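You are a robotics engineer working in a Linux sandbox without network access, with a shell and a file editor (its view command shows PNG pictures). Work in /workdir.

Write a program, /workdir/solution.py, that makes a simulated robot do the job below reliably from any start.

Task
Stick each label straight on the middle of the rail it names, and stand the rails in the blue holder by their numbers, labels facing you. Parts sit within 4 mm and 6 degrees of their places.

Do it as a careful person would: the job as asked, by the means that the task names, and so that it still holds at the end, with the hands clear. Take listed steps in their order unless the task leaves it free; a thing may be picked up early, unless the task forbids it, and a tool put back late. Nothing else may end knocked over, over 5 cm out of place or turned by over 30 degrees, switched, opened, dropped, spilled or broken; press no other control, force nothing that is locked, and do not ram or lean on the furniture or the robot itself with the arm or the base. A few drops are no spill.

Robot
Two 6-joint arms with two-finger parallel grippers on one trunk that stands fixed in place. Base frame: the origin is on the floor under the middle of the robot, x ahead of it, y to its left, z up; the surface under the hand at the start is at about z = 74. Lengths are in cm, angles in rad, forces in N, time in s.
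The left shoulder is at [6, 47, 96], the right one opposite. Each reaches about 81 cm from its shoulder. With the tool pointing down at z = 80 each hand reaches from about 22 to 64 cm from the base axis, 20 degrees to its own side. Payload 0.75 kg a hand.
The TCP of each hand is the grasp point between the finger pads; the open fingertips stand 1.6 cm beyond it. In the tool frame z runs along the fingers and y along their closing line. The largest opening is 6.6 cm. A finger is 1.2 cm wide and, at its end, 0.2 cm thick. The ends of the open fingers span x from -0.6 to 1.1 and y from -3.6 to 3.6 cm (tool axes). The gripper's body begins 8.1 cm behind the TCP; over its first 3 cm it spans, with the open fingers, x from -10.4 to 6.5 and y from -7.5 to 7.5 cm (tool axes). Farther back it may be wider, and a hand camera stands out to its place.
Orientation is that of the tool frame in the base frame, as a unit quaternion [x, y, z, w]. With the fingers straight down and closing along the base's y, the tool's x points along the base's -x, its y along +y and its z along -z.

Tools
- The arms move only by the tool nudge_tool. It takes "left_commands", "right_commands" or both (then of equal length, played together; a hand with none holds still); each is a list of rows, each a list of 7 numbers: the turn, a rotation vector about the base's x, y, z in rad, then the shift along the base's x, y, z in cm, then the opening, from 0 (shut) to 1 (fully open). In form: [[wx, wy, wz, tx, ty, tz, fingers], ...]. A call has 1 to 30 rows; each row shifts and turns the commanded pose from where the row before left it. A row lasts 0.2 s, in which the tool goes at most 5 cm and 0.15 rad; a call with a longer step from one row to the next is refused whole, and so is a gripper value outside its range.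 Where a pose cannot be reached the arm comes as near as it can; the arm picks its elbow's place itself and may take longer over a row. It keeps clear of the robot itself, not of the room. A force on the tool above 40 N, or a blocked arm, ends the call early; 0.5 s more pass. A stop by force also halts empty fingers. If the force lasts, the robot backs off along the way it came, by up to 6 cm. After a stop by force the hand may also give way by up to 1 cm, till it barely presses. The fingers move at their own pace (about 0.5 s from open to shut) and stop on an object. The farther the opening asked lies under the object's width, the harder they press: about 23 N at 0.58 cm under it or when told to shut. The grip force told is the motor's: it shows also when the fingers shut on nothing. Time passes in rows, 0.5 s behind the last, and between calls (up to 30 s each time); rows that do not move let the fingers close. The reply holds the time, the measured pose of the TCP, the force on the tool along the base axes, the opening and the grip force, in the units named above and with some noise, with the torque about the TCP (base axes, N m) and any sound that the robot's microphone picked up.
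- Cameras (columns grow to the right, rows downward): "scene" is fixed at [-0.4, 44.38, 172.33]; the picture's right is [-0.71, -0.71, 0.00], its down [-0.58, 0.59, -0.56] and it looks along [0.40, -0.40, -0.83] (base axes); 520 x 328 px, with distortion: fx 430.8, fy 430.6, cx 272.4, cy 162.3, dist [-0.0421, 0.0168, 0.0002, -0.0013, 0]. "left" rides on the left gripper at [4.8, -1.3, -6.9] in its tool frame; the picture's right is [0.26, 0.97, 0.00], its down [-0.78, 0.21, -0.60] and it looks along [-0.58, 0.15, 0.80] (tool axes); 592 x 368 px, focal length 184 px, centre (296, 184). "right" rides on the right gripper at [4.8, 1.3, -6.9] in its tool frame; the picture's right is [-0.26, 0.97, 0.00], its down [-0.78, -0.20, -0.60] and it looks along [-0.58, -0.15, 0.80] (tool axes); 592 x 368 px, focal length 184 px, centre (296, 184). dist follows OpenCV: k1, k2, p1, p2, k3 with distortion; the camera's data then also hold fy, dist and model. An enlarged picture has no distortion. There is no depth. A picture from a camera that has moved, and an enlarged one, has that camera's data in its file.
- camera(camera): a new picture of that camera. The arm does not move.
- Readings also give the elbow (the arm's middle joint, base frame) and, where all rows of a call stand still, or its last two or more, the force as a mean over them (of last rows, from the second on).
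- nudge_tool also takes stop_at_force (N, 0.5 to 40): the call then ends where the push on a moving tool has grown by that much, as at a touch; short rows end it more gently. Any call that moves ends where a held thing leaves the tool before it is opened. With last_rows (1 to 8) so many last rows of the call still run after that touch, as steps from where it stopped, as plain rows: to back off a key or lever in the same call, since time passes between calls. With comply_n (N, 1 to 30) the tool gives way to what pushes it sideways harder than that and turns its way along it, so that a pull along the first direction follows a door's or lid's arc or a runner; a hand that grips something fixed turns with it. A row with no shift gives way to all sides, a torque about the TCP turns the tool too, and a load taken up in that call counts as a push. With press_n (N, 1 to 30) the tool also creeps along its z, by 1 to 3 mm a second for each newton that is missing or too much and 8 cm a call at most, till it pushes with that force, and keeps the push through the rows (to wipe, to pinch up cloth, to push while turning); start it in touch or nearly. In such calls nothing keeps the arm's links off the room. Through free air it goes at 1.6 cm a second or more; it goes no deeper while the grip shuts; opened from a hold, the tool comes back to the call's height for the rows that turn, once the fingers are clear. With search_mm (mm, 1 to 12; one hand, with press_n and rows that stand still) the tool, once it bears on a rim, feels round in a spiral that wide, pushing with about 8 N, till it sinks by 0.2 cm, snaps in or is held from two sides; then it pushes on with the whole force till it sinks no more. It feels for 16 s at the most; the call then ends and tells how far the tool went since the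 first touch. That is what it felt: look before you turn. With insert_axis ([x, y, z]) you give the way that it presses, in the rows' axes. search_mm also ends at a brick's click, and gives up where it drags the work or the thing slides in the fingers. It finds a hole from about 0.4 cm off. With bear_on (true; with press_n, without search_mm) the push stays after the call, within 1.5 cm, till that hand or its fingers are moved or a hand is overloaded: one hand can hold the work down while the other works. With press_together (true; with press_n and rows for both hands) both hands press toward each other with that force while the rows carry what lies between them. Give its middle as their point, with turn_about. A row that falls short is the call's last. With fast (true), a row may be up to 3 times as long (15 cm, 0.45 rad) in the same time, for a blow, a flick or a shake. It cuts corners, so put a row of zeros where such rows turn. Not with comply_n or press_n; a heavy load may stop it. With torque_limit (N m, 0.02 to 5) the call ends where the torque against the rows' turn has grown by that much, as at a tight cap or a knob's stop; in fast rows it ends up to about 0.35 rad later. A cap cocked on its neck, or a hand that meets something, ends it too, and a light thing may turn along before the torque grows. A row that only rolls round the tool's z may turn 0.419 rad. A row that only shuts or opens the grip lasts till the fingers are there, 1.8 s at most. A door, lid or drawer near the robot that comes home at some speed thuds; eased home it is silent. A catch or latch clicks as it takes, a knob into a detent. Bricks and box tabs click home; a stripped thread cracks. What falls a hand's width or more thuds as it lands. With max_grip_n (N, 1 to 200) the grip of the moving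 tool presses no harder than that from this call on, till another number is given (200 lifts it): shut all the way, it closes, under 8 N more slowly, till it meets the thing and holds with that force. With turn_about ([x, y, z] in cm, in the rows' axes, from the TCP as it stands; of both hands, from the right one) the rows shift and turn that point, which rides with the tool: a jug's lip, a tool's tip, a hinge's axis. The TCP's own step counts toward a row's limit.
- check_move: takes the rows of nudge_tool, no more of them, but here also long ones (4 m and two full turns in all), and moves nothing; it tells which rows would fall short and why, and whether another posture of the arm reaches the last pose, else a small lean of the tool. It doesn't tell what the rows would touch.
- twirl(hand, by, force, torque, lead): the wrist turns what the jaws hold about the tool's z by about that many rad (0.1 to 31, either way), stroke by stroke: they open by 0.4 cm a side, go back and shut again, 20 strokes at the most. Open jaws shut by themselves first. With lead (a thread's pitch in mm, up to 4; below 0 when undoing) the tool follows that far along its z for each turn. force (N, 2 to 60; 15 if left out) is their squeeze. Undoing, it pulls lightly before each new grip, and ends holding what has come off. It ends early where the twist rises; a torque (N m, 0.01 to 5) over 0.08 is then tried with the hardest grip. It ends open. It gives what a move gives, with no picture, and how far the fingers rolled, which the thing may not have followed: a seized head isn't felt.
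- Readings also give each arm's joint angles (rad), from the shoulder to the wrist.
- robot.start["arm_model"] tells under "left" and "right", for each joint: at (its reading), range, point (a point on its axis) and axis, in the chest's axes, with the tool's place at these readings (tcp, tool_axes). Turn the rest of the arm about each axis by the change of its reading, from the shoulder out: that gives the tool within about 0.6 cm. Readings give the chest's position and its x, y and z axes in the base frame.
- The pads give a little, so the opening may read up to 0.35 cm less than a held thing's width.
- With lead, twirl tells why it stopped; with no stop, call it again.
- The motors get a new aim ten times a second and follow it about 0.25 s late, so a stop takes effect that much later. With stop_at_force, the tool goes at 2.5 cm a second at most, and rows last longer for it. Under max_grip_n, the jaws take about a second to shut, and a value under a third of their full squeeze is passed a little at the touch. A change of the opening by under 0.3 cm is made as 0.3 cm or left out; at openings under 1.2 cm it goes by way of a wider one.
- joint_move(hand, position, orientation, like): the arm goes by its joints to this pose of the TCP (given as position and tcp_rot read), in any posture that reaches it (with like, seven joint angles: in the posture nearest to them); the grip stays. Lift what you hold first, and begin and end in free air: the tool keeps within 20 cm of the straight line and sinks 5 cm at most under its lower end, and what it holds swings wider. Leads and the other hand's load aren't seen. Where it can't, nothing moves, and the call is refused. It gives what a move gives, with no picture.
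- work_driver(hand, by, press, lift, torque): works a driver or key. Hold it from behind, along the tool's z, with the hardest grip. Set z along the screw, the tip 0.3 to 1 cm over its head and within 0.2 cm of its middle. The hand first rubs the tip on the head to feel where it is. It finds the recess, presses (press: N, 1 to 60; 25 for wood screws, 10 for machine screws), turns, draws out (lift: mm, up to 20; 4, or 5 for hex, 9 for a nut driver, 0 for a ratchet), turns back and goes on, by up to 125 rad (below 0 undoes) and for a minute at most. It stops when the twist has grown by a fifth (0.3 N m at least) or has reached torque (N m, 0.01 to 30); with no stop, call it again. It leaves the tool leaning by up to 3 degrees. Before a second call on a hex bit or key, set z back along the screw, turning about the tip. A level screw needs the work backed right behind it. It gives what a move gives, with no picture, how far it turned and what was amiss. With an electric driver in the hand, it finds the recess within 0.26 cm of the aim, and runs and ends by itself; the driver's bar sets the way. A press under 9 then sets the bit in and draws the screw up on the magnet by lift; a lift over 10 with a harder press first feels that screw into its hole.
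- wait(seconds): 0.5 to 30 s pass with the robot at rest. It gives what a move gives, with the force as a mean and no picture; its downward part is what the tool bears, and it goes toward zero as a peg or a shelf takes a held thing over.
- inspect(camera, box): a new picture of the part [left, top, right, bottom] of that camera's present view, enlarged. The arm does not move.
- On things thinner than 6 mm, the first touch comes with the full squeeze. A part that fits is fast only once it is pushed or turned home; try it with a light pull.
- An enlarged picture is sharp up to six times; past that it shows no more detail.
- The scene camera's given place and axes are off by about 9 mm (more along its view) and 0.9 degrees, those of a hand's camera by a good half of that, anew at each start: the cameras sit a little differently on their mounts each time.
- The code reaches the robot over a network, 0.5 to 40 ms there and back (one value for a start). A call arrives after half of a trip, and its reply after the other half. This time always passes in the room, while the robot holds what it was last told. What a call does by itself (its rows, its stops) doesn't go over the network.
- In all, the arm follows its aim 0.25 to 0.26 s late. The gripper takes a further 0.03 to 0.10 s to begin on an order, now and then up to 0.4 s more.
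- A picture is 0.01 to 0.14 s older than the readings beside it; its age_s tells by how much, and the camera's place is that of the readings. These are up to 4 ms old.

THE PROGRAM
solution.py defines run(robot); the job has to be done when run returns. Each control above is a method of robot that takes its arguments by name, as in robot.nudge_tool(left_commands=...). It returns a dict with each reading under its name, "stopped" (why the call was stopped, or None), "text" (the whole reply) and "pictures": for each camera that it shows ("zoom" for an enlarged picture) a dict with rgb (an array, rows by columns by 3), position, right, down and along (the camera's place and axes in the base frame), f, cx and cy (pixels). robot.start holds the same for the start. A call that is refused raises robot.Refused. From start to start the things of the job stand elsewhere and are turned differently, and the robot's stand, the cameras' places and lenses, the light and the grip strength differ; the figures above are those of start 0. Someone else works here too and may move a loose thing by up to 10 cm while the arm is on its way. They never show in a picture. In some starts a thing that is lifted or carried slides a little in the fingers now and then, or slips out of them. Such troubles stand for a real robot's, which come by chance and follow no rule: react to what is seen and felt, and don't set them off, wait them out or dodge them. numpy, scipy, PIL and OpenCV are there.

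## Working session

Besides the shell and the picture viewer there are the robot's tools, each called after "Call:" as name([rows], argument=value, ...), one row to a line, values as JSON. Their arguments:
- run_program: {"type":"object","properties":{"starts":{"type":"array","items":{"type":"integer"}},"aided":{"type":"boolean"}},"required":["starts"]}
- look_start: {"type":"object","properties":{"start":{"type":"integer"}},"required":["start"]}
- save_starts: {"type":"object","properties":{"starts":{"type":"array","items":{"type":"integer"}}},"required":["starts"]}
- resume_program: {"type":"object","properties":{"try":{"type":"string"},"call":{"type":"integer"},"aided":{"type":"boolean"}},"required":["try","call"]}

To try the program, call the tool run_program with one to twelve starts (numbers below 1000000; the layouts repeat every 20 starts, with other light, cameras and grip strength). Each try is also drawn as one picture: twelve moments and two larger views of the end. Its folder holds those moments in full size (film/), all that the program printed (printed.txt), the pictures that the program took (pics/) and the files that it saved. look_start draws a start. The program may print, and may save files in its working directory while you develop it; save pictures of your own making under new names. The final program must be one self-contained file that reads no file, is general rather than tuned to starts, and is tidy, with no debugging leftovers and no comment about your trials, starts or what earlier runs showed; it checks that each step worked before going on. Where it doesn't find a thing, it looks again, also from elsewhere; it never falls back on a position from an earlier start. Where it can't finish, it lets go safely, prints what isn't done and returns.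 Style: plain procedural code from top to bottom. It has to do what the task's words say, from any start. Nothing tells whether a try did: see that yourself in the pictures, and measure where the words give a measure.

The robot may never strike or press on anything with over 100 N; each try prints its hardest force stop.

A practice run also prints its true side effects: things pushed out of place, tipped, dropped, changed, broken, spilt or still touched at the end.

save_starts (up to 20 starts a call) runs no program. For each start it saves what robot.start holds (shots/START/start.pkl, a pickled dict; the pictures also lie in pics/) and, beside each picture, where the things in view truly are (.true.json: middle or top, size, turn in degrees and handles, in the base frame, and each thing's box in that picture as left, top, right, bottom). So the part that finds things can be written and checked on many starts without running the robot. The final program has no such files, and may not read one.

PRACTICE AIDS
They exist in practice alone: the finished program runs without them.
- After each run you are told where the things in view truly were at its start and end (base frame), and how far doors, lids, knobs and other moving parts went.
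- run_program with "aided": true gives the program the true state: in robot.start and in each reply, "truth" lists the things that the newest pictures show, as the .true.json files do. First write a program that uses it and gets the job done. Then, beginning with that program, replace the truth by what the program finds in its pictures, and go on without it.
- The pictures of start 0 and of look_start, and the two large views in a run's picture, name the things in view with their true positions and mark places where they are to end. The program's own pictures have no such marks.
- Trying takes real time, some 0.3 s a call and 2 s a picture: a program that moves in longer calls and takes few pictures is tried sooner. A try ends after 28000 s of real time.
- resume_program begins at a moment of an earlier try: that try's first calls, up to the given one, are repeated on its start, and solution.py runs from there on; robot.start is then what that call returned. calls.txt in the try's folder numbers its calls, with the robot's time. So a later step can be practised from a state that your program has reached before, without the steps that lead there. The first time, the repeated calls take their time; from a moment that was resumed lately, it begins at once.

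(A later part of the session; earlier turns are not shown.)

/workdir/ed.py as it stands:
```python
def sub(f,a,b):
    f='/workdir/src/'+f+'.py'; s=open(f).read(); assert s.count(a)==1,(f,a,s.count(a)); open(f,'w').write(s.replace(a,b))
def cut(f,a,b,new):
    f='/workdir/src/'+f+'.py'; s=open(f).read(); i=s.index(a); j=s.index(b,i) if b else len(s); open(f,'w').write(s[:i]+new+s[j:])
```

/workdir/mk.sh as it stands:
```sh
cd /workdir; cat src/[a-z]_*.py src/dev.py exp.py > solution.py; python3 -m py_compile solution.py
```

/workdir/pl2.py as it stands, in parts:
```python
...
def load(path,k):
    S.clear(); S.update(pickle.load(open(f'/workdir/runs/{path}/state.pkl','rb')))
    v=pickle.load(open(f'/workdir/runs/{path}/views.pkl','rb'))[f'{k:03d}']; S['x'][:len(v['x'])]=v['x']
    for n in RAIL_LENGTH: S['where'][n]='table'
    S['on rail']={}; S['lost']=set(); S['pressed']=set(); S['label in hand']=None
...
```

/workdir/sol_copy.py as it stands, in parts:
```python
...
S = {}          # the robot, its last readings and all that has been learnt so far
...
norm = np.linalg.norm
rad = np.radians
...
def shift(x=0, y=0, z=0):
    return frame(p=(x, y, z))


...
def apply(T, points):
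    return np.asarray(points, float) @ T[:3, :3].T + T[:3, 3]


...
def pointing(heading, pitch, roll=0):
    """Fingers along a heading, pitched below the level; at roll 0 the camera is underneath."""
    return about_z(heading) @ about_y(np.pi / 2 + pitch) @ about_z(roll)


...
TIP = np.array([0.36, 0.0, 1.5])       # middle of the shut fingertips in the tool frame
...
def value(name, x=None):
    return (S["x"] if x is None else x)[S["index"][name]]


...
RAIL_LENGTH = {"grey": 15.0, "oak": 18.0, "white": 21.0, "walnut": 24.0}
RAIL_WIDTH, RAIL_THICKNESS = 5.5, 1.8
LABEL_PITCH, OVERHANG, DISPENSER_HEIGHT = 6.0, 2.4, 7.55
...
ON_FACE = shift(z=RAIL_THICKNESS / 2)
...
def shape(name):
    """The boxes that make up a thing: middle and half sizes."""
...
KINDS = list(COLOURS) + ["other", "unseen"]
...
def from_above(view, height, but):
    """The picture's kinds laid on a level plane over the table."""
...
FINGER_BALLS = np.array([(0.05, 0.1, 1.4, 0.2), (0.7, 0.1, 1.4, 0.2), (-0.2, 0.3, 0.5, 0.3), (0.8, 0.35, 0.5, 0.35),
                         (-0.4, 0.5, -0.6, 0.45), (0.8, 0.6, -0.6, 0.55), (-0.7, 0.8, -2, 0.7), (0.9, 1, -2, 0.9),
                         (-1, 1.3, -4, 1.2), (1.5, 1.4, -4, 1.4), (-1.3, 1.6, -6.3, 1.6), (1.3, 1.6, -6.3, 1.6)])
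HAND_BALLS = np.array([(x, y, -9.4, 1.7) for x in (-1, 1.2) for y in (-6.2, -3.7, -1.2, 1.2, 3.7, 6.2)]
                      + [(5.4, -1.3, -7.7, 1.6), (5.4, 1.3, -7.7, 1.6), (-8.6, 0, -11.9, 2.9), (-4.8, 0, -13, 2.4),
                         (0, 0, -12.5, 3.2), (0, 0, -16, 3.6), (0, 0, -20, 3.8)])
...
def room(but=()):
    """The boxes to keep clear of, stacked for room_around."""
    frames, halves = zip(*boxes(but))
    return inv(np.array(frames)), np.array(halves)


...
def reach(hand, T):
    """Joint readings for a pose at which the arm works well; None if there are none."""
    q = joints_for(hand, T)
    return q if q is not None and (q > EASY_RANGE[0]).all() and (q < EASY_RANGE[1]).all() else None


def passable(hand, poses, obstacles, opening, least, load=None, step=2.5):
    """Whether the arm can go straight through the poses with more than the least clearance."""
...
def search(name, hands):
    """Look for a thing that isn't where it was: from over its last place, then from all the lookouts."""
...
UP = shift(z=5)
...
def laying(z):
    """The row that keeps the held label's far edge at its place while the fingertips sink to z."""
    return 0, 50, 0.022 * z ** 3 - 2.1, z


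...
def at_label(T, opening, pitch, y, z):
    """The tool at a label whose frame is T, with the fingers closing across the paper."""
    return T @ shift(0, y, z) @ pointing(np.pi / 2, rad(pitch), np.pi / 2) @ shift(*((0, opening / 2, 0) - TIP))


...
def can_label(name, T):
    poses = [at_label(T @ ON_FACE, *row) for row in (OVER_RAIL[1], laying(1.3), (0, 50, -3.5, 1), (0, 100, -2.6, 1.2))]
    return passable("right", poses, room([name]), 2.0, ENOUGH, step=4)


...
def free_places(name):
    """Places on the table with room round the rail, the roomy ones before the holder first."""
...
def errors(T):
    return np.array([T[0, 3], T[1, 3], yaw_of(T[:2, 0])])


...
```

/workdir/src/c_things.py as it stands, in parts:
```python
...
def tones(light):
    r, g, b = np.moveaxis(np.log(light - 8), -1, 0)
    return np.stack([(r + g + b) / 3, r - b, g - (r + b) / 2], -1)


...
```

```bash
cd /workdir && cat pl2.py; cat cases.py; cat exp_rel.py; grep -n "def boxes" -A14 src/c_things.py; grep -n "def look" -A32 src/b_see.py src/c_things.py | cut -d- -f3- ; grep -n "def begin" -A22 src/*.py | cut -d- -f3-
```

```text
import pickle,time,sys
import sol_copy as m
from sol_copy import *
def load(path,k):
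    S.clear(); S.update(pickle.load(open(f'/workdir/runs/{path}/state.pkl','rb')))
    v=pickle.load(open(f'/workdir/runs/{path}/views.pkl','rb'))[f'{k:03d}']; S['x'][:len(v['x'])]=v['x']
    for n in RAIL_LENGTH: S['where'][n]='table'
    S['on rail']={}; S['lost']=set(); S['pressed']=set(); S['label in hand']=None
if __name__=='__main__':
    load('134_start192',24); name='grey'; T=shift(21.9,-6,74.9)@about_z(rad(174)); set_place(name,T); T=place(name)
    print(len(ways_to_lift(name,T)), space_round(name,T,room([name])))
    for d in (2.5,5,8): print(d,len(ways_to_lift(name,T@shift(-d))),space_round(name,T@shift(-d),room([name])))
    behind=shift(2.75+1.4)
    for pitch in (90,80,70,55):
      best=[]
      for heading,roll,hand in product(range(0,360,15),range(0,360,30),HANDS):
        G = behind @ pointing(rad(heading), rad(pitch), rad(roll)) @ shift(*-TIP); q=reach(hand,T@G)
        if q is not None: best.append((clearance(hand,q,room(),0).min().round(2),heading,roll,hand))
      print(pitch,sorted(best)[-3:])
import sys,re,glob,json,os
C=json.load(open('cases.json')) if os.path.exists('cases.json') else {}
for a in sys.argv[1:]:
    pat,want=a.split(':'); d=glob.glob(f'runs/{pat}')[0]; done=[]; stood=[]
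    calls=[(int(m[1]),float(m[2])) for l in open(d+'/calls.txt') if (m:=re.match(r'\D*(\d+)\D.*?([\d.]+) s',l))]
    hit=None
    for l in open(d+'/log.txt'):
        m=re.match(r'\[(\d+)s #(\d+)\] (.*)',l)
        if not m: continue
        t,k,r=int(m[1]),int(m[2]),m[3]
        if r.startswith('pick '): name=r.split()[1]
        if r.startswith('raise'): stood.append(r.split()[1])
        if r.startswith('aim') and name==want:
            v=[float(x) for x in re.findall(r'-?\d+\.?\d*',r)]; c=min(calls,key=lambda c:abs(c[1]-t-.3))
            hit=dict(path=d[5:],k=k,name=name,stood=list(stood),aim=v,call=c[0],time=c[1])
    C[a]=hit; print(a,hit['call'],hit['time'],hit['aim'])
json.dump(C,open('cases.json','w'))
import json
def setup(robot):
    global name,aim
    c=min(json.load(open('/workdir/cases.json')).values(),key=lambda c:abs(c['time']-robot.start['time']))
    name,a=c['name'],c['aim']
    restore_at(robot,c['path'],c['k'],[n for n in RAIL_LENGTH if n not in c['stood']],c['stood']); S['grip']['right']=0; S['label in hand']=name
    aim=shift(*a[:2])@about_z(a[2]); DEV['r0']=place(name)
def tr(tag=''):
    seen,tilt=sight_label(name,(0,.15,.3,.5)); p=apply(inv(place(name) @ ON_FACE) @ tool_pose("right"), TIP - (0, gap("right") / 2, 0))
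    t=truth(name+' rail label',S['reading']); 
    print(tag,f"{100*p[1]:.0f},{100*p[2]:.0f}|"+(f"{100*errors(seen)[1]:.0f},{np.degrees(tilt):.0f}" if seen is not None else '?')+f" r{10*difference(DEV['r0'],place(name))[1]:.0f}"+(f" h{10*(t['foot_top_z'][1]-75.8):.0f} t{t['tilt']:.0f}" if t else '')+f" f{S['reading']['right_ft_force'][2]:.0f}",end=';')
    if DEV.get('zoom'): both(tag)
    return seen is not None and abs(errors(seen)[1])<.5
def go(*rows): lead_label(place(name)@ON_FACE@aim,in_steps(rows))
def out():
    E=open('log.txt').read().split(' rt ')[-1].split('\n')[0].split(';'); print(); print(';'.join(E[:-3:2]+E[-3:]))
67:def boxes(but=()):
68-    return [PLATFORM] + [(pose(name) @ B, half) for name in S["where"] if name not in but for B, half in shape(name)]
69-
70-
71-def corners(half):
72-    return np.array([(a, b, c) for a in (1, -1) for b in (1, -1) for c in (1, -1)]) * half
73-
74-
75-def blocked(eye, points, obstacles, grow):
76-    """Which points are hidden from the eye by one of the boxes."""
77-    hit = np.zeros(points.shape[:-1], bool)
78-    for B, half in obstacles:
79-        start = apply(inv(B), eye)
80-        way = apply(inv(B), points) - start + 1e-9
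81-        near, far = (-np.sign(way) * (half + grow) - start) / way, (np.sign(way) * (half + grow) - start) / way
src/b_see.py:18:def look(hand, box=None):
    """A picture of the hand's camera, or an enlarged part of its view."""
    if box is None:
        picture = S["robot"].camera(camera=hand)["pictures"][hand]
    else:
        picture = S["robot"].inspect(camera=hand, box=[int(v) for v in box])["pictures"]["zoom"]
    q = joints(hand)
    view = dict(picture, hand=hand, q=q, gap=gap(hand),
                read=camera_frame(picture) @ inv(S["mount"][hand]) @ inv(forward(hand, q)),
                light=cv2.GaussianBlur(picture["rgb"].astype(np.float32), (0, 0), 0.7) + 12)
    view["hidden"] = finger_mask(view)
    log_view(view)  # DEV
    return view


def mount(hand, x=None):
    e = value(hand + " camera", x)
    return S["mount"][hand] @ small_move(e)


def camera_pose(view, x=None):
    hand, q = view["hand"], view["q"]
    return view["read"] @ forward(hand, q + joint_errors(hand, q, x)) @ mount(hand, x)


def pixels(view, points):
    """Where points given in the camera's axes appear."""
    depth = np.maximum(points[..., 2:], 0.5)
    return view["f"] * points[..., :2] / depth + [view["cx"] - 0.5, view["cy"] - 0.5]


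def sample(image, uv, outside=None):
    uv = uv.astype(np.float32)

src/c_things.py:201:def looks_like(view, name, T):
    """Whether the ends of a thing at T, in the camera's axes, would lie on pixels of its colour."""
    if name == "holder":
        kind, points = name, [(x, y, HOLDER_HEIGHT) for x in (11, 12, 13, 14) for y in (-1.6, 1.6)]
    elif name == "dispenser":
        kind, points = "white", [(x, y, 0) for x in (8, 9, 10, 11) for y in (4, 5, 6, 7.5)]
    else:
        kind, points = name, [(x, RAIL_LENGTH[name] / 2 - y, 0.9) for x in (-2, 0, 2) for y in (0.6, 1.4, 2.2, 3.5)]
    points = apply(T, np.r_[points, np.multiply(points, (1, -1, 1) if name in RAIL_LENGTH else (-1, 1, 1))])
    C = camera_pose(view)
    seen = kinds_at(view, points[None])[0][~blocked(C[:3, 3], apply(C, points), boxes([name]), 0.3)]
    return (seen == KINDS.index(kind)).sum() >= 0.75 * (seen != KINDS.index("unseen")).sum()


def refine(view, name, fits=None):
    """Measure a thing near its known place; given a list, only put the fit in there."""
    def accept(fit):
        alike = looks_like(view, name, fit["pose"]) or (
            fits is None and fit["share"] > 0.85 and np.diag(fit["noise"])[:2].max() < 0.2 ** 2)
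        if alike and fits is not None:
            fits.append(fit)
        return alike and fits is None

    hand, way = view["hand"], camera_pose(view)[:3, 3] - place(name)[:3, 3]
    model = in_sight(view, name, place(name), model_of(name) if fits is None else with_label(name))
    return norm(way) < np.clip(way[2] / 0.45, 25, 58) and measure(
        view, model, lambda x: inv(camera_pose(view, x)) @ place(name, x),
        [hand, hand + " camera", name, "table"], view["hidden"], least=(60, 0.62), accept=accept)


src/c_things.py:231:def look_alikes(view, name, T):
    """The poses at which a thing looks much as it does lying at T."""
    if name not in RAIL_LENGTH:
        return [T @ shift(k * (POCKET_PITCH if name == "holder" else LABEL_PITCH)) for k in (0, -1, 1)]
    ray = camera_pose(view)[:3, 3] - T[:3, 3]
    return [shift(*ray / ray[2] * RAIL_LENGTH[name] / 2 * abs(np.sin(tilt))) @ T @ about_z(yaw) @ about_x(tilt)
            for yaw in ((0, np.pi) if name in S["on rail"] else (0,))
            for tilt in rad((0, 5, -5, 12, -12, 19, -19, 27, -27) if name in S["fallen"] else (0,))]


def discover(view, name):
    """Look for a thing anywhere in the picture; if it isn't where it was, forget its old place."""
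    guess, hand, fits = spot(view, name), view["hand"], []
    if guess is None:
        return False
    known = S["where"].get(name) == "table" and name not in S["lost"]
    if known and name in RAIL_LENGTH and guess[:2, 0] @ place(name)[:2, 0] < 0:
        guess = guess @ about_z(np.pi)
    before = S["x"].copy(), S["P"].copy(), dict(S["index"]), dict(S["where"])
    for T in look_alikes(view, name, guess) + ([place(name)] if known else []):
        set_place(name, T, (0.7, 0.7, 0.04), leaning=T[2, 2] < 0.999)
        refine(view, name, fits)
    S["x"], S["P"], S["index"], S["where"] = before
    merit, fit = max(((f["count"] * f["share"], f) for f in fits), key=lambda pair: pair[0], default=(0, None))
    if fit is None or fit["share"] < 0.7:
        return False
    finding = (lambda x: inv(camera_pose(view, x)) @ place(name, x), [hand, hand + " camera", name, "table"],
               fit["pose"], fit["noise"])
    if known and learn(*finding):
        S["merit"][name] = max(merit, S["merit"][name])
        return True
    if known and merit < S["merit"][name] and (name == "holder" or fit["share"] < 0.8):     # the holder is fixed
        return False
src/c_things.py:289:def begin(robot):
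    S.clear()
    S.update({"robot": robot, "reading": robot.start, "x": np.zeros(0), "P": np.zeros((0, 0)),
              "on liner": {k: label_slot(k) for k in range(4)}, "label in hand": None, "working": None, "pushed": 0,
              "to clutter": np.where(GRID[..., 0] < 50, 50 - GRID[..., 0], 0)})
    S.update({key: set() for key in ("lost", "fallen", "tried", "pressed", "true")})
    S.update({key: {} for key in ("index", "grip", "lead", "mount", "where", "merit", "on rail", "missed", "table tones")})
    add_unknown("table", [74.0], [0.15])
    for hand in HANDS:
        S["grip"][hand], S["lead"][hand] = 1.0, np.zeros(6)
        S["mount"][hand] = inv(forward(hand, joints(hand))) @ camera_frame(robot.start["pictures"][hand])
        S["table tones"][hand] = np.array([4.7, 0.1, 0.1])
        add_unknown(hand, np.zeros(8), [0.008, 0.012, 0.012, 0.03, 0.025, 0.05, 0.004, 0.006])
        add_unknown(hand + " camera", np.zeros(6), [0.3, 0.3, 0.7, 0.008, 0.008, 0.008])
```

View /workdir/runs/174_start261/film.png

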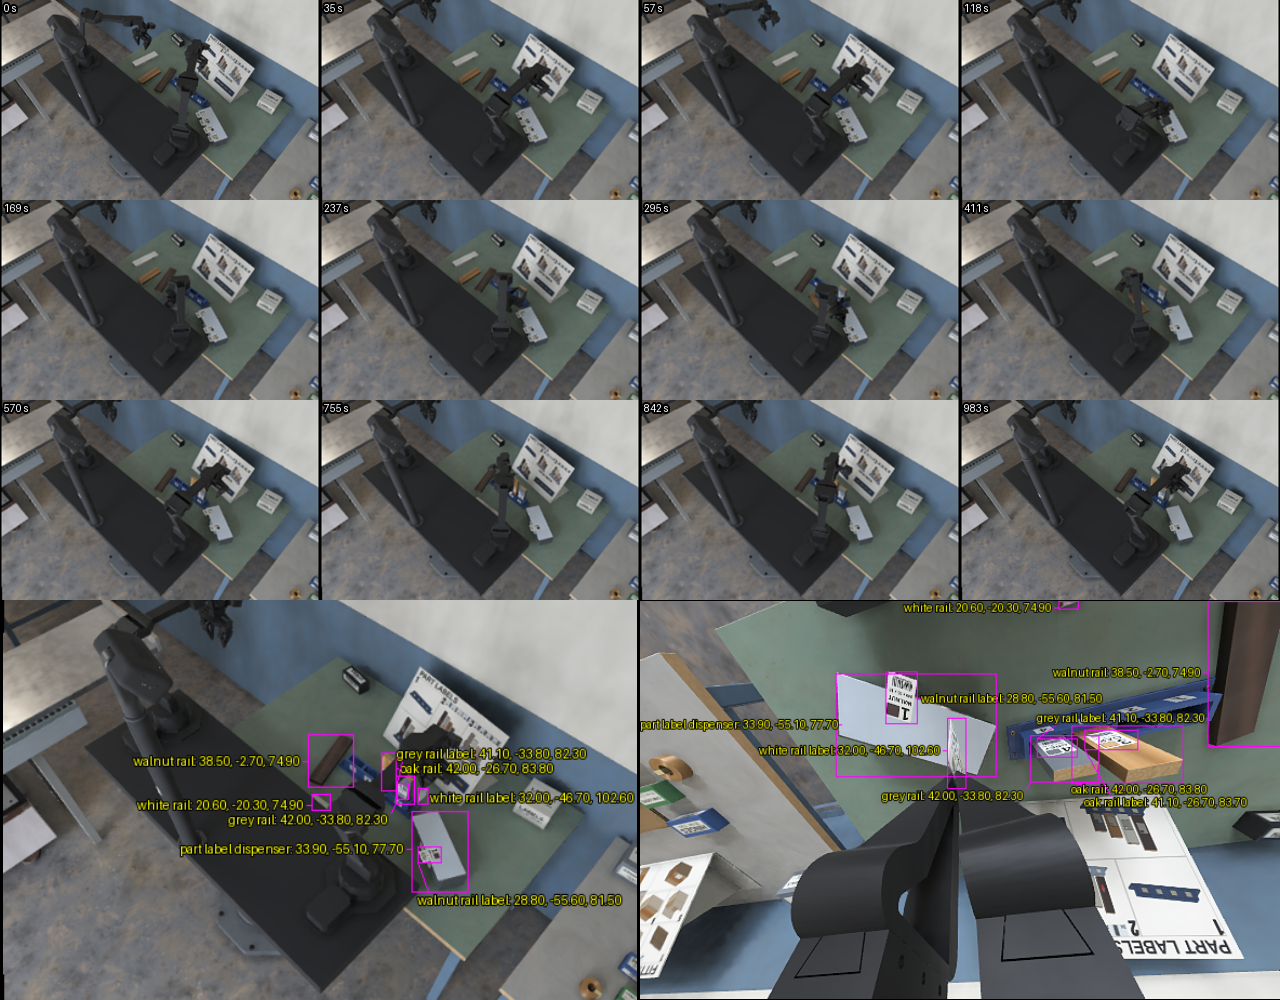

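```bash
cd /workdir && ls runs/174_start261 runs/174_start261/pics | tail -70 | tr '\n' ' '; tail -5 runs/174_start261/calls.txt | cut -c1-200
```

```text
670_left.json 670_left.png 672_left.json 672_left.png 676_right.json 676_right.png 678_right.json 678_right.png 680_right.json 680_right.png 682_right.json 682_right.png 684_right.json 684_right.png 686_right.json 686_right.png 688_right.json 688_right.png 690_right.json 690_right.png 692_right.json 692_right.png 694_right.json 694_right.png 697_right.json 697_right.png 700_left.json 700_left.png 702_left.json 702_left.png 704_left.json 704_left.png 706_left.json 706_left.png 708_left.json 708_left.png 710_left.json 710_left.png 712_left.json 712_left.png 714_left.json 714_left.png 716_left.json 716_left.png 719_left.json 719_left.png 721_left.json 721_left.png 729_right.json 729_right.png 732_right.json 732_right.png 734_right.json 734_right.png 737_left.json 737_left.png 740_left.json 740_left.png 743_right.json 743_right.png 745_right.json 745_right.png 747_right.json 747_right.png 749_right.json 749_right.png 751_right.json 751_right.png 753_right.json 753_right.png 701 971.8 s nudge_tool
702 974.7 s nudge_tool
703 977.3 s nudge_tool
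704 982.0 s nudge_tool
705 983.4 s nudge_tool
```

```bash
cd /workdir && cat > v9.py <<'E'
import sys,glob,json,cv2,numpy as np
d=sys.argv[1]; P=np.array(eval(sys.argv[2])); lo=int(sys.argv[3]); ims=[]
for f in sorted(glob.glob(f'runs/{d}/pics/*.json')):
    k=int(f.split('/')[-1][:3])
    if k<lo: continue
    j=json.load(open(f)); j=j.get('camera',j) if isinstance(j.get('camera'),dict) else j
    if not ims and k==lo: print(j)
    pos=np.array(j['position']); v=P-pos; z=v@j['along']; u=j['f']*(v@j['right'])/z+j['cx']; w=j['f']*(v@j['down'])/z+j['cy']
    if z>0 and 0<u<592 and 0<w<368:
        im=cv2.imread(f[:-4]+'png'); cv2.putText(im,f.split('/')[-1][:-5],(5,20),0,.7,(0,255,255),2); ims.append(cv2.resize(im,(592,368)))
    if len(ims)==4: break
cv2.imwrite('o.png',np.vstack([np.hstack(ims[:2]),np.hstack(ims[2:4])]))
E
ls runs/174_start261/pics/*.png | wc -l; ls runs/174_start261/pics/*.png | head -3; cat runs/174_start261/pics/729_right.json | head -c 600; grep -n "PLATFORM =" src/*.py
```

```text
164
runs/174_start261/pics/000_left.png
runs/174_start261/pics/000_right.png
runs/174_start261/pics/000_scene.png
{"position": [32.43, -14.31, 92.35], "right": [-0.2926, -0.8179, 0.4954], "down": [-0.7385, 0.5224, 0.4263], "along": [-0.6074, -0.241, -0.7569], "f": 183.9, "cx": 296.0, "cy": 184.0, "age_s": 0.046}src/c_things.py:12:PLATFORM = (shift(-15, 0, 80.5), np.array([33.0, 60.0, 3.0]))       # the robot's own
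```

```bash
cd /workdir && python3 v9.py 174_start261 "(20.6,-20.3,75)" 720
```

```text
(no output)
```

View /workdir/o.png

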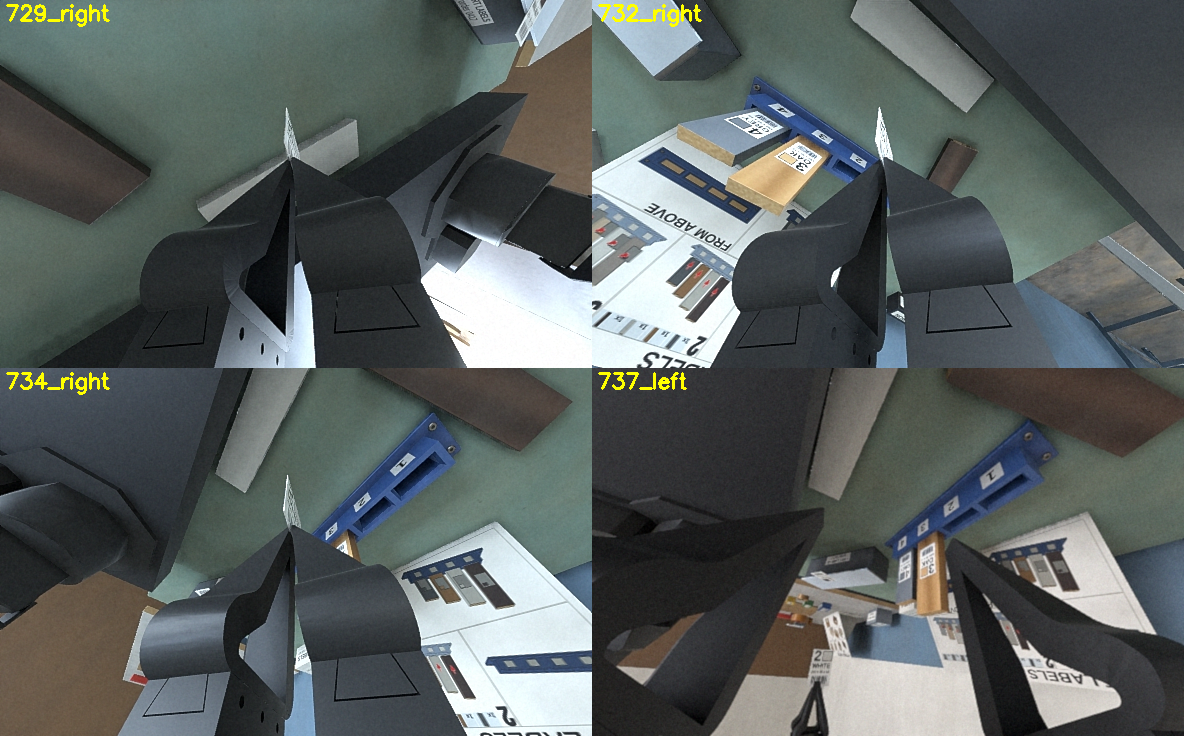

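```bash
cd /workdir && sed -n 1,17p src/b_see.py; grep -n "def tones" -A75 src/c_things.py src/b_see.py | cut -d- -f3- | sed -n 1,100p; sed -n 1,66p src/c_things.py; sed -n 150,200p src/c_things.py; sed -n 262,288p src/c_things.py
```

```text
# ---------------------------------------------------------------- edges in pictures

FINGER_EDGES = [((0.83, 0.16, 1.6), (1.67, 1.9, -2.5), 20), ((0.85, 0.01, 1.5), (-0.124, 0, 1.47), 8),
                ((-0.124, 0, 1.47), (-1.718, 0.434, -2.995), 20)]
FINGER_HULLS = [[(0.85, 0, 1.55), (0.83, 0.16, 1.6), (-0.15, 0, 1.5), (1.67, 1.9, -2.5), (1.65, 0.4, -2.5),
                 (-3.05, 0.8, -6.7), (-3.05, 3, -6.7), (2.05, 2.8, -4.5)],
                [(1.65, 0.4, -2.5), (1.75, 2.4, -2.7), (2.65, 0.5, -3.6), (2.65, 2.4, -3.6), (2.95, 0.6, -4.4),
                 (2.95, 2.5, -4.4), (2.75, 0.7, -6), (2.75, 2.7, -6), (-1.25, 0.7, -6.7), (-1.25, 3, -6.7)]]


def camera_frame(picture):
    U, _, V = np.linalg.svd(np.stack([picture["right"], picture["down"], picture["along"]], 1))
    return frame(U @ V, picture["position"])


src/c_things.py:131:def tones(light):
    r, g, b = np.moveaxis(np.log(light - 8), -1, 0)
    return np.stack([(r + g + b) / 3, r - b, g - (r + b) / 2], -1)


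def kinds(view):
    """For each pixel, the index in KINDS of what it looks like."""
    if "kinds" not in view:
        c = tones(cv2.GaussianBlur(view["light"], (0, 0), 1))
        green = (c[..., 2] > 0.055) & (np.abs(c[..., 1] - 0.1) < 0.3) & (view["hidden"] == 0)
        if green.mean() > 0.04:
            S["table tones"][view["hand"]] = np.median(c[green], axis=0)
        c = c - S["table tones"][view["hand"]]
        unlike = [norm((c - mean) / spread, axis=2) for mean, spread in COLOURS.values()]
        view["kinds"] = np.argmin(unlike + [np.full(green.shape, 2.7)], axis=0).astype(np.uint8)
        view["kinds"][view["hidden"] > 0] = KINDS.index("unseen")
    return view["kinds"]


def kinds_at(view, points):
    """The kinds that are seen at points given in the camera's axes."""
    uv = pixels(view, points).astype(np.float32)
    uv[points[..., 2] < 1] = -9
    return cv2.remap(kinds(view), uv[..., 0], uv[..., 1], cv2.INTER_NEAREST, borderValue=KINDS.index("unseen"))


def from_above(view, height, but):
    """The picture's kinds laid on a level plane over the table."""
    points = np.dstack([GRID, np.full(GRID.shape[:2], value("table")[0] + height)])
    C = camera_pose(view)
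    plan = kinds_at(view, apply(inv(C), points))
    slanting = norm(points - C[:3, 3], axis=2) > 2.2 * (C[2, 3] - points[0, 0, 2])
    plan[slanting | blocked(C[:3, 3], points, boxes(but), 0)] = KINDS.index("unseen")
    return plan


def spot(view, name):
    """Where in the picture a patch of the thing's colour and size lies; None if nowhere."""
    if name == "holder":
        kind, height, inner, outer = "holder", 3.0, (14.5, 1.8), (19.0, 5.0)
    elif name == "dispenser":
        kind, height, inner, outer = "white", DISPENSER_HEIGHT, (11.6, 4.2), (12.6, 5.1)
    else:
        half = shape(name)[0][1][:2]
        kind, height, inner, outer = name, RAIL_THICKNESS, half - 0.3, half + 0.7
    plan = from_above(view, height, [name])
    alike = (plan == KINDS.index(kind)).astype(np.float32)
    inside = 2 * alike - (plan != KINDS.index("unseen"))
    around = np.float32([{"table": 1, "oak": 0, "walnut": 0, "unseen": 0, kind: -2}.get(k, -1) for k in KINDS])[plan]
    if alike.sum() * CELL ** 2 < 1.5 * inner[0] * inner[1]:
        return None
    steps = np.arange(-44, 45) * CELL
    square, best = np.stack(np.meshgrid(steps, steps), -1), (1.0, None)
    for yaw in rad(np.arange(-180, 0, 4)):
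        local = square @ about_z(yaw)[:2, :2]
        off = np.abs(local)
        body, ring = (off < inner).all(2), (off < np.add(outer, 1.5)).all(2) & (off > outer).any(2)
        if name == "dispenser":
            ring &= local[..., 1] > -inner[1]       # the labels stand out there
        elif name in S["on rail"]:
            body &= (off > (2.3, 3.3)).any(2)
        filled, framed = cv2.filter2D(inside, -1, body / body.sum()), cv2.filter2D(around, -1, ring / ring.sum())
        score = (filled + framed) * (filled > 0.55) * (framed > 0.25)
        if score.max() > best[0]:
            best = score.max(), shift(*GRID.reshape(-1, 2)[score.argmax()], value("table")[0] + height / 2) @ about_z(yaw)
    if best[1] is None:
        return None
    return best[1] @ (shift(y=-3.7) if name == "dispenser" else np.eye(4))


def looks_like(view, name, T):
    """Whether the ends of a thing at T, in the camera's axes, would lie on pixels of its colour."""
    if name == "holder":
        kind, points = name, [(x, y, HOLDER_HEIGHT) for x in (11, 12, 13, 14) for y in (-1.6, 1.6)]
    elif name == "dispenser":
        kind, points = "white", [(x, y, 0) for x in (8, 9, 10, 11) for y in (4, 5, 6, 7.5)]


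# ---------------------------------------------------------------- the things

RAIL_LENGTH = {"grey": 15.0, "oak": 18.0, "white": 21.0, "walnut": 24.0}
RAIL_WIDTH, RAIL_THICKNESS = 5.5, 1.8
LABEL_PITCH, OVERHANG, DISPENSER_HEIGHT = 6.0, 2.4, 7.55
POCKET_PITCH, HOLDER_HEIGHT, POCKET_FLOOR = 7.17, 4.8, 0.8
SWATCH = (-0.07, 1.75, 1.07, 2.78)
LABEL_MODEL = np.vstack([outline(rectangle(-2, 2, -3, 3), 1), outline(rectangle(*SWATCH), -1)])
ON_FACE = shift(z=RAIL_THICKNESS / 2)
PLATFORM = (shift(-15, 0, 80.5), np.array([33.0, 60.0, 3.0]))       # the robot's own


def place(name, x=None):
    """Frame of a thing on the table: x to its right, y along it or away from its front."""
    px, py, yaw, rise, pitch, roll = value(name, x)
    height = DISPENSER_HEIGHT if name == "dispenser" else 0 if name == "holder" else RAIL_THICKNESS / 2
    return shift(px, py, value("table", x)[0] + height + rise) @ about_z(yaw) @ about_x(pitch) @ about_y(roll)


def set_place(name, T, spread=(0.3, 0.3, 0.02), leaning=False):
    """Things lie flat, but for a rail that has fallen on something."""
    lean = np.array([T[2, 3] - value("table")[0] - RAIL_THICKNESS / 2, *np.arcsin(0.999 * T[2, 1::-1]) * (1, -1)])
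    add_unknown(name, [T[0, 3], T[1, 3], yaw_of(T[:2, 0]), *lean * leaning],
                [*spread, *np.multiply((0.4, 0.05, 0.05), leaning)])
    S["where"][name] = "table"


def leans(name):
    return S["where"].get(name) == "table" and value(name)[3:].any()


def label_slot(k):
    return shift((k - 1.5) * LABEL_PITCH)


def pocket(number, x=None):
    return place("holder", x) @ shift((number - 2.5) * POCKET_PITCH, 0, POCKET_FLOOR)


def standing(name, x=None):
    """Frame of a rail that stands in its pocket with the label to the front."""
    return pocket(S["number"][name], x) @ shift(z=RAIL_LENGTH[name] / 2) @ about_x(np.pi / 2)


def in_hand(x=None):
    """The held rail's frame in the tool's; it may have slid and turned between the pads."""
    pads = shift(*apply(S["grasp"], TIP - (0, 0, 0.7)))
    return inv(S["grasp"]) @ pads @ small_move(value("slip", x)) @ inv(pads)


def pose(name):
    where = S["where"][name]
    return place(name) if where == "table" else standing(name) if where == "holder" else tool_pose(where) @ in_hand()


def shape(name):
    """The boxes that make up a thing: middle and half sizes."""
    if name == "holder":
        return [(shift(z=2.4), np.array([14.75, 2.0, 2.4])), (shift(z=0.4), np.array([17.2, 3.3, 0.4]))]
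    if name == "dispenser":
        return [(shift(0, 4.15, -3.8), np.array([12.5, 4.75, 3.75]))]
    return [(np.eye(4), np.array([RAIL_WIDTH, RAIL_LENGTH[name], RAIL_THICKNESS]) / 2)]


def kinds_at(view, points):
    """The kinds that are seen at points given in the camera's axes."""
    uv = pixels(view, points).astype(np.float32)
    uv[points[..., 2] < 1] = -9
    return cv2.remap(kinds(view), uv[..., 0], uv[..., 1], cv2.INTER_NEAREST, borderValue=KINDS.index("unseen"))


def from_above(view, height, but):
    """The picture's kinds laid on a level plane over the table."""
    points = np.dstack([GRID, np.full(GRID.shape[:2], value("table")[0] + height)])
    C = camera_pose(view)
    plan = kinds_at(view, apply(inv(C), points))
    slanting = norm(points - C[:3, 3], axis=2) > 2.2 * (C[2, 3] - points[0, 0, 2])
    plan[slanting | blocked(C[:3, 3], points, boxes(but), 0)] = KINDS.index("unseen")
    return plan


def spot(view, name):
    """Where in the picture a patch of the thing's colour and size lies; None if nowhere."""
    if name == "holder":
        kind, height, inner, outer = "holder", 3.0, (14.5, 1.8), (19.0, 5.0)
    elif name == "dispenser":
        kind, height, inner, outer = "white", DISPENSER_HEIGHT, (11.6, 4.2), (12.6, 5.1)
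    else:
        half = shape(name)[0][1][:2]
        kind, height, inner, outer = name, RAIL_THICKNESS, half - 0.3, half + 0.7
    plan = from_above(view, height, [name])
    alike = (plan == KINDS.index(kind)).astype(np.float32)
    inside = 2 * alike - (plan != KINDS.index("unseen"))
    around = np.float32([{"table": 1, "oak": 0, "walnut": 0, "unseen": 0, kind: -2}.get(k, -1) for k in KINDS])[plan]
    if alike.sum() * CELL ** 2 < 1.5 * inner[0] * inner[1]:
        return None
    steps = np.arange(-44, 45) * CELL
    square, best = np.stack(np.meshgrid(steps, steps), -1), (1.0, None)
    for yaw in rad(np.arange(-180, 0, 4)):
        local = square @ about_z(yaw)[:2, :2]
        off = np.abs(local)
        body, ring = (off < inner).all(2), (off < np.add(outer, 1.5)).all(2) & (off > outer).any(2)
        if name == "dispenser":
            ring &= local[..., 1] > -inner[1]       # the labels stand out there
        elif name in S["on rail"]:
            body &= (off > (2.3, 3.3)).any(2)
        filled, framed = cv2.filter2D(inside, -1, body / body.sum()), cv2.filter2D(around, -1, ring / ring.sum())
        score = (filled + framed) * (filled > 0.55) * (framed > 0.25)
        if score.max() > best[0]:
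            best = score.max(), shift(*GRID.reshape(-1, 2)[score.argmax()], value("table")[0] + height / 2) @ about_z(yaw)
    if best[1] is None:
        return None
    return best[1] @ (shift(y=-3.7) if name == "dispenser" else np.eye(4))


    if known and merit < S["merit"][name] and (name == "holder" or fit["share"] < 0.8):     # the holder is fixed
        return False
    T, S["merit"][name] = camera_pose(view) @ fit["pose"], merit
    set_place(name, T, (5, 5, 0.3), leaning=name in S["fallen"] and T[2, 3] > guess[2, 3] + 0.35)
    learn(*finding)
    return True


def is_standing(view, name):
    """Whether a rail is seen in its pocket, where it may lean a little."""
    foot = shift(y=-RAIL_LENGTH[name] / 2)
    model = moved(in_sight(view, name, standing(name), model_of(name)), inv(foot))
    eye = apply(inv(standing(name)), camera_pose(view)[:3, 3])
    if len(model) < 60 or norm(eye) > 35 or eye[2] < 0.2 * norm(eye):
        return False
    expected = inv(camera_pose(view)) @ standing(name) @ foot
    fit = search_edges(view, model, expected, np.diag(np.square((0.25, 0.2, 0.25, 0.03, 0.02, 0.015))), view["hidden"])
    off = difference(expected, fit["pose"])
    good = fit["count"] > 60 and fit["share"] > 0.82 and norm(off[:3]) < 1.2 and norm(off[3:]) < 0.17
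    note(view, model, fit, ["standing"], good); say("standing", off.round(2), fit["count"], round(fit["share"], 2))  # DEV
    return good


def find(view, name):
    return (S["where"].get(name) == "table" and refine(view, name)) or discover(view, name)
```

```bash
cd /workdir && grep -n "^COLOURS" -A9 src/c_things.py | cut -d- -f2-; bash mk.sh; cp solution.py sol_copy.py; cat > v10.py <<'E'
import json
from sol_copy import *
d='runs/174_start261/pics/'
import glob
for f in sorted(glob.glob(d+'*t.json'))[-45::2]:
    j=json.load(open(f)); im=cv2.imread(f[:-4]+'png')[...,::-1]
    light=cv2.GaussianBlur(im.astype(np.float32),(0,0),.7)+12; c=tones(cv2.GaussianBlur(light,(0,0),1))
    green=(c[...,2]>.055)&(abs(c[...,1]-.1)<.3); t=np.median(c[green],axis=0)
    out=[]
    for P in [(21.5,-26,75.8),(21.5,-14,75.8),(27,-20,74)]:
        v=P-np.array(j['position']); z=v@j['along']; u=j['f']*(v@j['right'])/z+j['cx']; w=j['f']*(v@j['down'])/z+j['cy']
        if z>0 and 0<u<592 and 0<w<368: out.append((c[int(w),int(u)]-t).round(2))
    print(f[-14:-5],t.round(2),*out)
E
python3 v10.py
```

```text
0.05, 0, 0), (0.4, 0.1, 0.03)), "walnut": ((-0.45, 0.25, -0.14), (0.25, 0.09, 0.04)),
           "white": ((0.62, 0, -0.095), (0.18, 0.12, 0.035)), "oak": ((0.06, 0.59, -0.055), (0.3, 0.12, 0.04)),
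           "grey": ((-0.1, -0.045, -0.1), (0.22, 0.08, 0.03)), "holder": ((-0.3, -0.95, -0.17), (0.5, 0.22, 0.07))}
KINDS = list(COLOURS) + ["other", "unseen"]
CELL = 0.5
GRID = np.stack(np.meshgrid(np.arange(0, 90, CELL), np.arange(-90, 70, CELL)), -1)


def tones(light):
    r, g, b = np.moveaxis(np.log(light - 8), -1, 0)
/641_left [4.85 0.03 0.1 ]
/645_left [4.72 0.02 0.1 ] [-0.89 -0.06 -0.13] [ 0.06  0.06 -0.08] [-0.84 -0.07 -0.09]
/649_left [4.84 0.01 0.1 ]
/653_left [4.86 0.02 0.1 ]
665_right [ 4.56 -0.09  0.12] [ 0.35  0.05 -0.09] [ 0.34  0.06 -0.09] [-0.04  0.03  0.01]
/670_left [4.46 0.03 0.1 ] [ 0.29  0.06 -0.08] [ 0.22  0.05 -0.09] [-0.01  0.    0.01]
676_right [ 4.58 -0.09  0.12] [ 0.35  0.05 -0.09] [ 0.32  0.06 -0.09] [-0.04  0.01  0.  ]
680_right [ 4.5  -0.09  0.12] [ 0.38  0.06 -0.09] [ 0.39  0.06 -0.09] [0.05 0.02 0.01]
684_right [ 4.65 -0.11  0.12]
688_right [ 4.56 -0.09  0.12]
692_right [ 4.69 -0.12  0.13]
697_right [ 4.54 -0.09  0.12] [ 0.33  0.06 -0.09]
/702_left [4.78 0.02 0.1 ] [ 0.08  0.07 -0.09] [-0.82 -0.01 -0.08] [-0.21  0.03  0.01]
/706_left [4.86 0.02 0.1 ]
/710_left [4.8  0.02 0.1 ] [ 0.09  0.06 -0.09] [ 0.1   0.06 -0.09] [-0.21  0.02 -0.  ]
/714_left [4.65 0.04 0.1 ]
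/719_left [4.8  0.01 0.1 ]
729_right [ 4.57 -0.09  0.12] [ 0.39  0.06 -0.09] [-0.78 -0.04 -0.08] [0.02 0.02 0.01]
734_right [ 4.63 -0.1   0.12] [ 0.32  0.07 -0.09] [ 0.25  0.08 -0.08] [-0.07  0.02  0.02]
/740_left [4.44 0.05 0.1 ] [ 0.46  0.04 -0.09] [ 0.44  0.05 -0.08] [ 0.13  0.01 -0.  ]
745_right [ 4.59 -0.1   0.12] [ 0.28  0.08 -0.09]
749_right [ 4.81 -0.12  0.12]
753_right [ 4.46 -0.11  0.13] [ 0.3   0.09 -0.1 ] [ 0.28  0.08 -0.08] [ 0.04  0.07 -0.02]
```

```bash
cd /workdir && cat > e2.py <<'E'
from ed import *
sub('c_things','''def spot(view, name):
    """Where in the picture a patch of the thing's colour and size lies; None if nowhere."""
    if name == "holder":
        kind, height, inner, outer = "holder", 3.0, (14.5, 1.8), (19.0, 5.0)
    elif name == "dispenser":
        kind, height, inner, outer = "white", DISPENSER_HEIGHT, (11.6, 4.2), (12.6, 5.1)
    else:
        half = shape(name)[0][1][:2]
        kind, height, inner, outer = name, RAIL_THICKNESS, half - 0.3, half + 0.7
    plan = from_above(view, height, [name])
    alike = (plan == KINDS.index(kind)).astype(np.float32)
    inside = 2 * alike - (plan != KINDS.index("unseen"))
    around = np.float32([{"table": 1, "oak": 0, "walnut": 0, "unseen": 0, kind: -2}.get(k, -1) for k in KINDS])[plan]
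''','''def coloured_like(name, seen):
    """Which of the seen kinds go with a thing.  In the shade the white rail looks grey, which is allowed
    for while the grey rail's place is known."""
    colours = ["white" if name == "dispenser" else name]
    if name == "white" and "grey" in S["where"] and "grey" not in S["lost"]:
        colours.append("grey")
    return np.isin(seen, [KINDS.index(colour) for colour in colours])


def spot(view, name):
    """Where in the picture a patch of the thing's colour and size lies; None if nowhere."""
    if name == "holder":
        height, inner, outer = 3.0, (14.5, 1.8), (19.0, 5.0)
    elif name == "dispenser":
        height, inner, outer = DISPENSER_HEIGHT, (11.6, 4.2), (12.6, 5.1)
    else:
        half = shape(name)[0][1][:2]
        height, inner, outer = RAIL_THICKNESS, half - 0.3, half + 0.7
    plan = from_above(view, height, [name])
    alike = coloured_like(name, plan).astype(np.float32)
    inside = 2 * alike - (plan != KINDS.index("unseen"))
    around = np.float32([{"table": 1, "oak": 0, "walnut": 0, "unseen": 0}.get(k, -1) for k in KINDS])[plan]
    around[alike > 0] = -2
''')
sub('c_things','''        kind, points = name, [(x, y, HOLDER''','''        points = [(x, y, HOLDER''')
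sub('c_things','''        kind, points = "white", [(x''','''        points = [(x''')
sub('c_things','''        kind, points = name, [(x, RAIL''','''        points = [(x, RAIL''')
sub('c_things','''    return (seen == KINDS.index(kind)).sum() >=''','''    return coloured_like(name, seen).sum() >=''')
E
python3 e2.py; bash mk.sh; cp solution.py sol_copy.py; cat > pl4.py <<'E'
from pl2 import *
import glob,re
m.say=lambda *a:None
runs={}
for d in sorted(glob.glob('runs/1[0-3]*/state.pkl')):
    d=d.split('/')[1]; L=open(f'runs/{d}/log.txt').readline()
    if "'grey': 4" in L: runs[int(d.split('start')[1])%20]=(d,int(re.search(r'#(\d+)',L)[1]))
def hb(T,o):
    f=FINGER_BALLS+(0,o/2,0,0); b=np.vstack([f,f*(1,-1,1,1),HAND_BALLS]); return np.c_[apply(T,b[:,:3]),b[:,3]]
def dist(a,b): return (norm(a[:,None,:3]-b[:,:3],axis=2)-a[:,3:]-b[:,3]).min()
R=hb(at_label(np.eye(4),*laying(1.0)),0)
P=[]
for aside,pitch,roll in product((0,25,-25,50,-50,75,-75),(50,60,70,42),(0,90,-90)):
    G=shift(y=1)@pointing(rad(-90+aside),rad(pitch),rad(roll))@shift(*-TIP); L=hb(G,0)
    P.append((dist(R[24:],L[24:]),dist(R,L),(aside,pitch,roll),G))
if __name__=='__main__':
  for p in P: print(p[2],round(p[0],1),round(p[1],1),end=' | ')
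  print()
  for lay,(d,k) in sorted(runs.items()):
    load(d,k); out=[]
    for name in RAIL_LENGTH:
        t=time.time(); ob=room([name]); n=0; best=(0,)
        for T in free_places(name):
            if not -25<T[1,3]<15: continue
            ok=[p for p in P if p[0]>3 and reach('left',T@ON_FACE@p[3]) is not None]
            if ok and can_label(name,T):
                ok=next((p for p in sorted(ok,key=lambda p:-p[0]) if passable('left',[UP@T@ON_FACE@p[3],T@ON_FACE@p[3]],ob,0,1)),None)
                if ok: n+=1; best=max(best,(round(ok[0],1),ok[2],errors(T).round(1).tolist()))
            if n>=30: break
        out.append((n,best[0],round(time.time()-t))); S['where'][name]='holder'
    print(lay,value('holder')[:3].round(1),out,best[1:],flush=True)
E
timeout 550 python3 pl4.py | sed 's/np.float64//g'
```

```text
(0, 50, 0) 3.0 2.6 | (0, 50, 90) 4.3 2.8 | (0, 50, -90) 4.3 2.8 | (0, 60, 0) 0.6 0.6 | (0, 60, 90) 2.1 2.1 | (0, 60, -90) 2.1 2.1 | (0, 70, 0) -1.7 -1.7 | (0, 70, 90) 0.0 0.0 | (0, 70, -90) -0.0 -0.0 | (0, 42, 0) 5.0 2.7 | (0, 42, 90) 6.0 2.8 | (0, 42, -90) 6.0 2.8 | (25, 50, 0) 2.8 2.6 | (25, 50, 90) 3.6 2.7 | (25, 50, -90) 3.7 2.7 | (25, 60, 0) 0.6 0.6 | (25, 60, 90) 1.5 1.5 | (25, 60, -90) 1.7 1.7 | (25, 70, 0) -1.6 -1.6 | (25, 70, 90) -0.3 -0.3 | (25, 70, -90) -0.0 -0.0 | (25, 42, 0) 4.7 2.6 | (25, 42, 90) 5.3 2.7 | (25, 42, -90) 5.4 2.7 | (-25, 50, 0) 2.9 2.6 | (-25, 50, 90) 3.7 2.7 | (-25, 50, -90) 3.5 2.7 | (-25, 60, 0) 0.6 0.6 | (-25, 60, 90) 1.7 1.7 | (-25, 60, -90) 1.5 1.5 | (-25, 70, 0) -1.5 -1.5 | (-25, 70, 90) -0.1 -0.1 | (-25, 70, -90) -0.2 -0.2 | (-25, 42, 0) 4.6 2.6 | (-25, 42, 90) 5.3 2.7 | (-25, 42, -90) 5.2 2.7 | (50, 50, 0) 2.4 2.4 | (50, 50, 90) 2.7 2.4 | (50, 50, -90) 3.0 2.4 | (50, 60, 0) 0.8 0.8 | (50, 60, 90) 1.0 1.0 | (50, 60,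 -90) 1.4 1.4 | (50, 70, 0) -0.6 -0.6 | (50, 70, 90) -0.2 -0.2 | (50, 70, -90) 0.1 0.1 | (50, 42, 0) 3.9 2.6 | (50, 42, 90) 4.2 2.5 | (50, 42, -90) 4.5 2.5 | (-50, 50, 0) 2.4 2.4 | (-50, 50, 90) 2.9 2.4 | (-50, 50, -90) 2.6 2.4 | (-50, 60, 0) 0.8 0.8 | (-50, 60, 90) 1.5 1.5 | (-50, 60, -90) 1.0 1.0 | (-50, 70, 0) -0.4 -0.4 | (-50, 70, 90) 0.1 0.1 | (-50, 70, -90) -0.3 -0.3 | (-50, 42, 0) 3.8 2.6 | (-50, 42, 90) 4.3 2.5 | (-50, 42, -90) 4.0 2.5 | (75, 50, 0) 1.0 1.0 | (75, 50, 90) 1.5 1.5 | (75, 50, -90) 1.4 1.4 | (75, 60, 0) 0.1 0.1 | (75, 60, 90) 0.3 0.3 | (75, 60, -90) 0.9 0.9 | (75, 70, 0) 0.1 0.1 | (75, 70, 90) -0.4 -0.4 | (75, 70, -90) 0.7 0.3 | (75, 42, 0) 2.0 2.0 | (75, 42, 90) 2.7 2.2 | (75, 42, -90) 2.2 2.2 | (-75, 50, 0) 1.8 1.8 | (-75, 50, 90) 1.9 1.9 | (-75, 50, -90) -0.2 -0.2 | (-75, 60, 0) 1.2 1.2 | (-75, 60, 90) 1.3 1.0 | (-75, 60, -90) -1.0 -1.0 | (-75, 70, 0) -0.0 -0.0 | (-75, 70, 90) 0.8 -0.1 | (-75, 70, -90) -0.9 -0.9 | (-75, 42, 0) 2.6 2.4 | (-75, 42, 90) 2.9 2.2 | (-75, 42, -90) 1.0 1.0 | Traceback (most recent call last):
  File "/workdir/pl4.py", line 23, in <module>
    for T in free_places(name):
             ~~~~~~~~~~~^^^^^^
  File "/workdir/sol_copy.py", line 1379, in free_places
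    if space > 1.2 and (name, x, y) not in S["tried"]:
                                           ~^^^^^^^^^
KeyError: 'tried'
```

```bash
cd /workdir && sed -i "s/S\['on rail'\]={}; S\['lost'\]/S['tried']=set(); S['on rail']={}; S['lost']/" pl2.py && sed -i '/for p in P: print/d' pl4.py && timeout 550 python3 pl4.py | sed 's/np.float64//g'
```

```text
0 [41.5 -8.1 -1.6] [(30, (6.0), 1), (30, (6.0), 1), (17, (6.0), 1), (20, (6.0), 2)] ((0, 42, -90), [28.0, 6.0, 0.0])
2 [ 46.2 -23.1  -1.6] [(30, (6.0), 1), (30, (6.0), 1), (25, (6.0), 2), (30, (6.0), 1)] ((0, 42, 90), [32.0, -18.0, 0.0])
5 [ 41.7 -12.8  -1.6] [(30, (6.0), 1), (14, (6.0), 1), (6, (6.0), 1), (15, (6.0), 2)] ((0, 42, -90), [28.0, 6.0, 0.0])
6 [ 42.  -17.6  -1.6] [(30, (6.0), 1), (29, (6.0), 2), (8, (6.0), 1), (27, (6.0), 2)] ((0, 42, -90), [30.0, 3.0, 0.3])
7 [ 51.6 -23.1  -1.6] [(30, (6.0), 1), (30, (6.0), 1), (29, (6.0), 2), (30, (6.0), 1)] ((0, 42, 90), [38.0, -15.0, 0.0])
9 [ 41.9 -27.8  -1.6] [(30, (5.4), 1), (11, (5.4), 1), (4, (5.0), 2), (30, (6.0), 1)] ((0, 42, 90), [34.0, -3.0, -0.3])
11 [ 41.7 -28.   -1.6] [(1, (3.5), 1), (9, (6.0), 2), (7, (6.0), 2), (30, (6.0), 2)] ((0, 42, 90), [32.0, 0.0, 0.0])
12 [ 46.9 -13.1  -1.6] [(30, (6.0), 1), (30, (6.0), 1), (30, (6.0), 1), (30, (6.0), 1)] ((0, 42, 90), [32.0, -6.0, 0.0])
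13 [ 52.3 -17.6  -1.6] [(30, (6.0), 1), (30, (6.0), 1), (30, (6.0), 1), (30, (6.0), 1)] ((0, 42, 90), [38.0, -15.0, 0.0])
14 [ 52.1 -12.7  -1.6] [(30, (6.0), 1), (30, (6.0), 1), (30, (6.0), 1), (30, (6.0), 1)] ((0, 42, 90), [38.0, -6.0, 0.0])
15 [51.8 -8.2 -1.6] [(30, (6.0), 1), (30, (6.0), 1), (30, (6.0), 1), (30, (6.0), 1)] ((0, 42, 90), [38.0, -3.0, 0.0])
16 [46.8 -8.5 -1.6] [(30, (6.0), 1), (30, (6.0), 1), (30, (6.0), 1), (30, (6.0), 1)] ((0, 42, 90), [32.0, 0.0, 0.0])
17 [ 46.9 -22.5  -1.6] [(30, (6.0), 1), (30, (6.0), 1), (30, (6.0), 1), (30, (6.0), 1)] ((0, 42, 90), [32.0, -18.0, 0.0])
18 [ 47.1 -23.1  -1.6] [(15, (6.0), 1), (7, (6.0), 1), (0, 0, 2), (30, (6.0), 1)] ((0, 42, 90), [32.0, -18.0, 0.0])
19 [ 52.1 -22.9  -1.6] [(30, (6.0), 1), (30, (6.0), 1), (30, (6.0), 1), (30, (6.0), 1)] ((0, 42, 90), [38.0, -15.0, 0.0])
```

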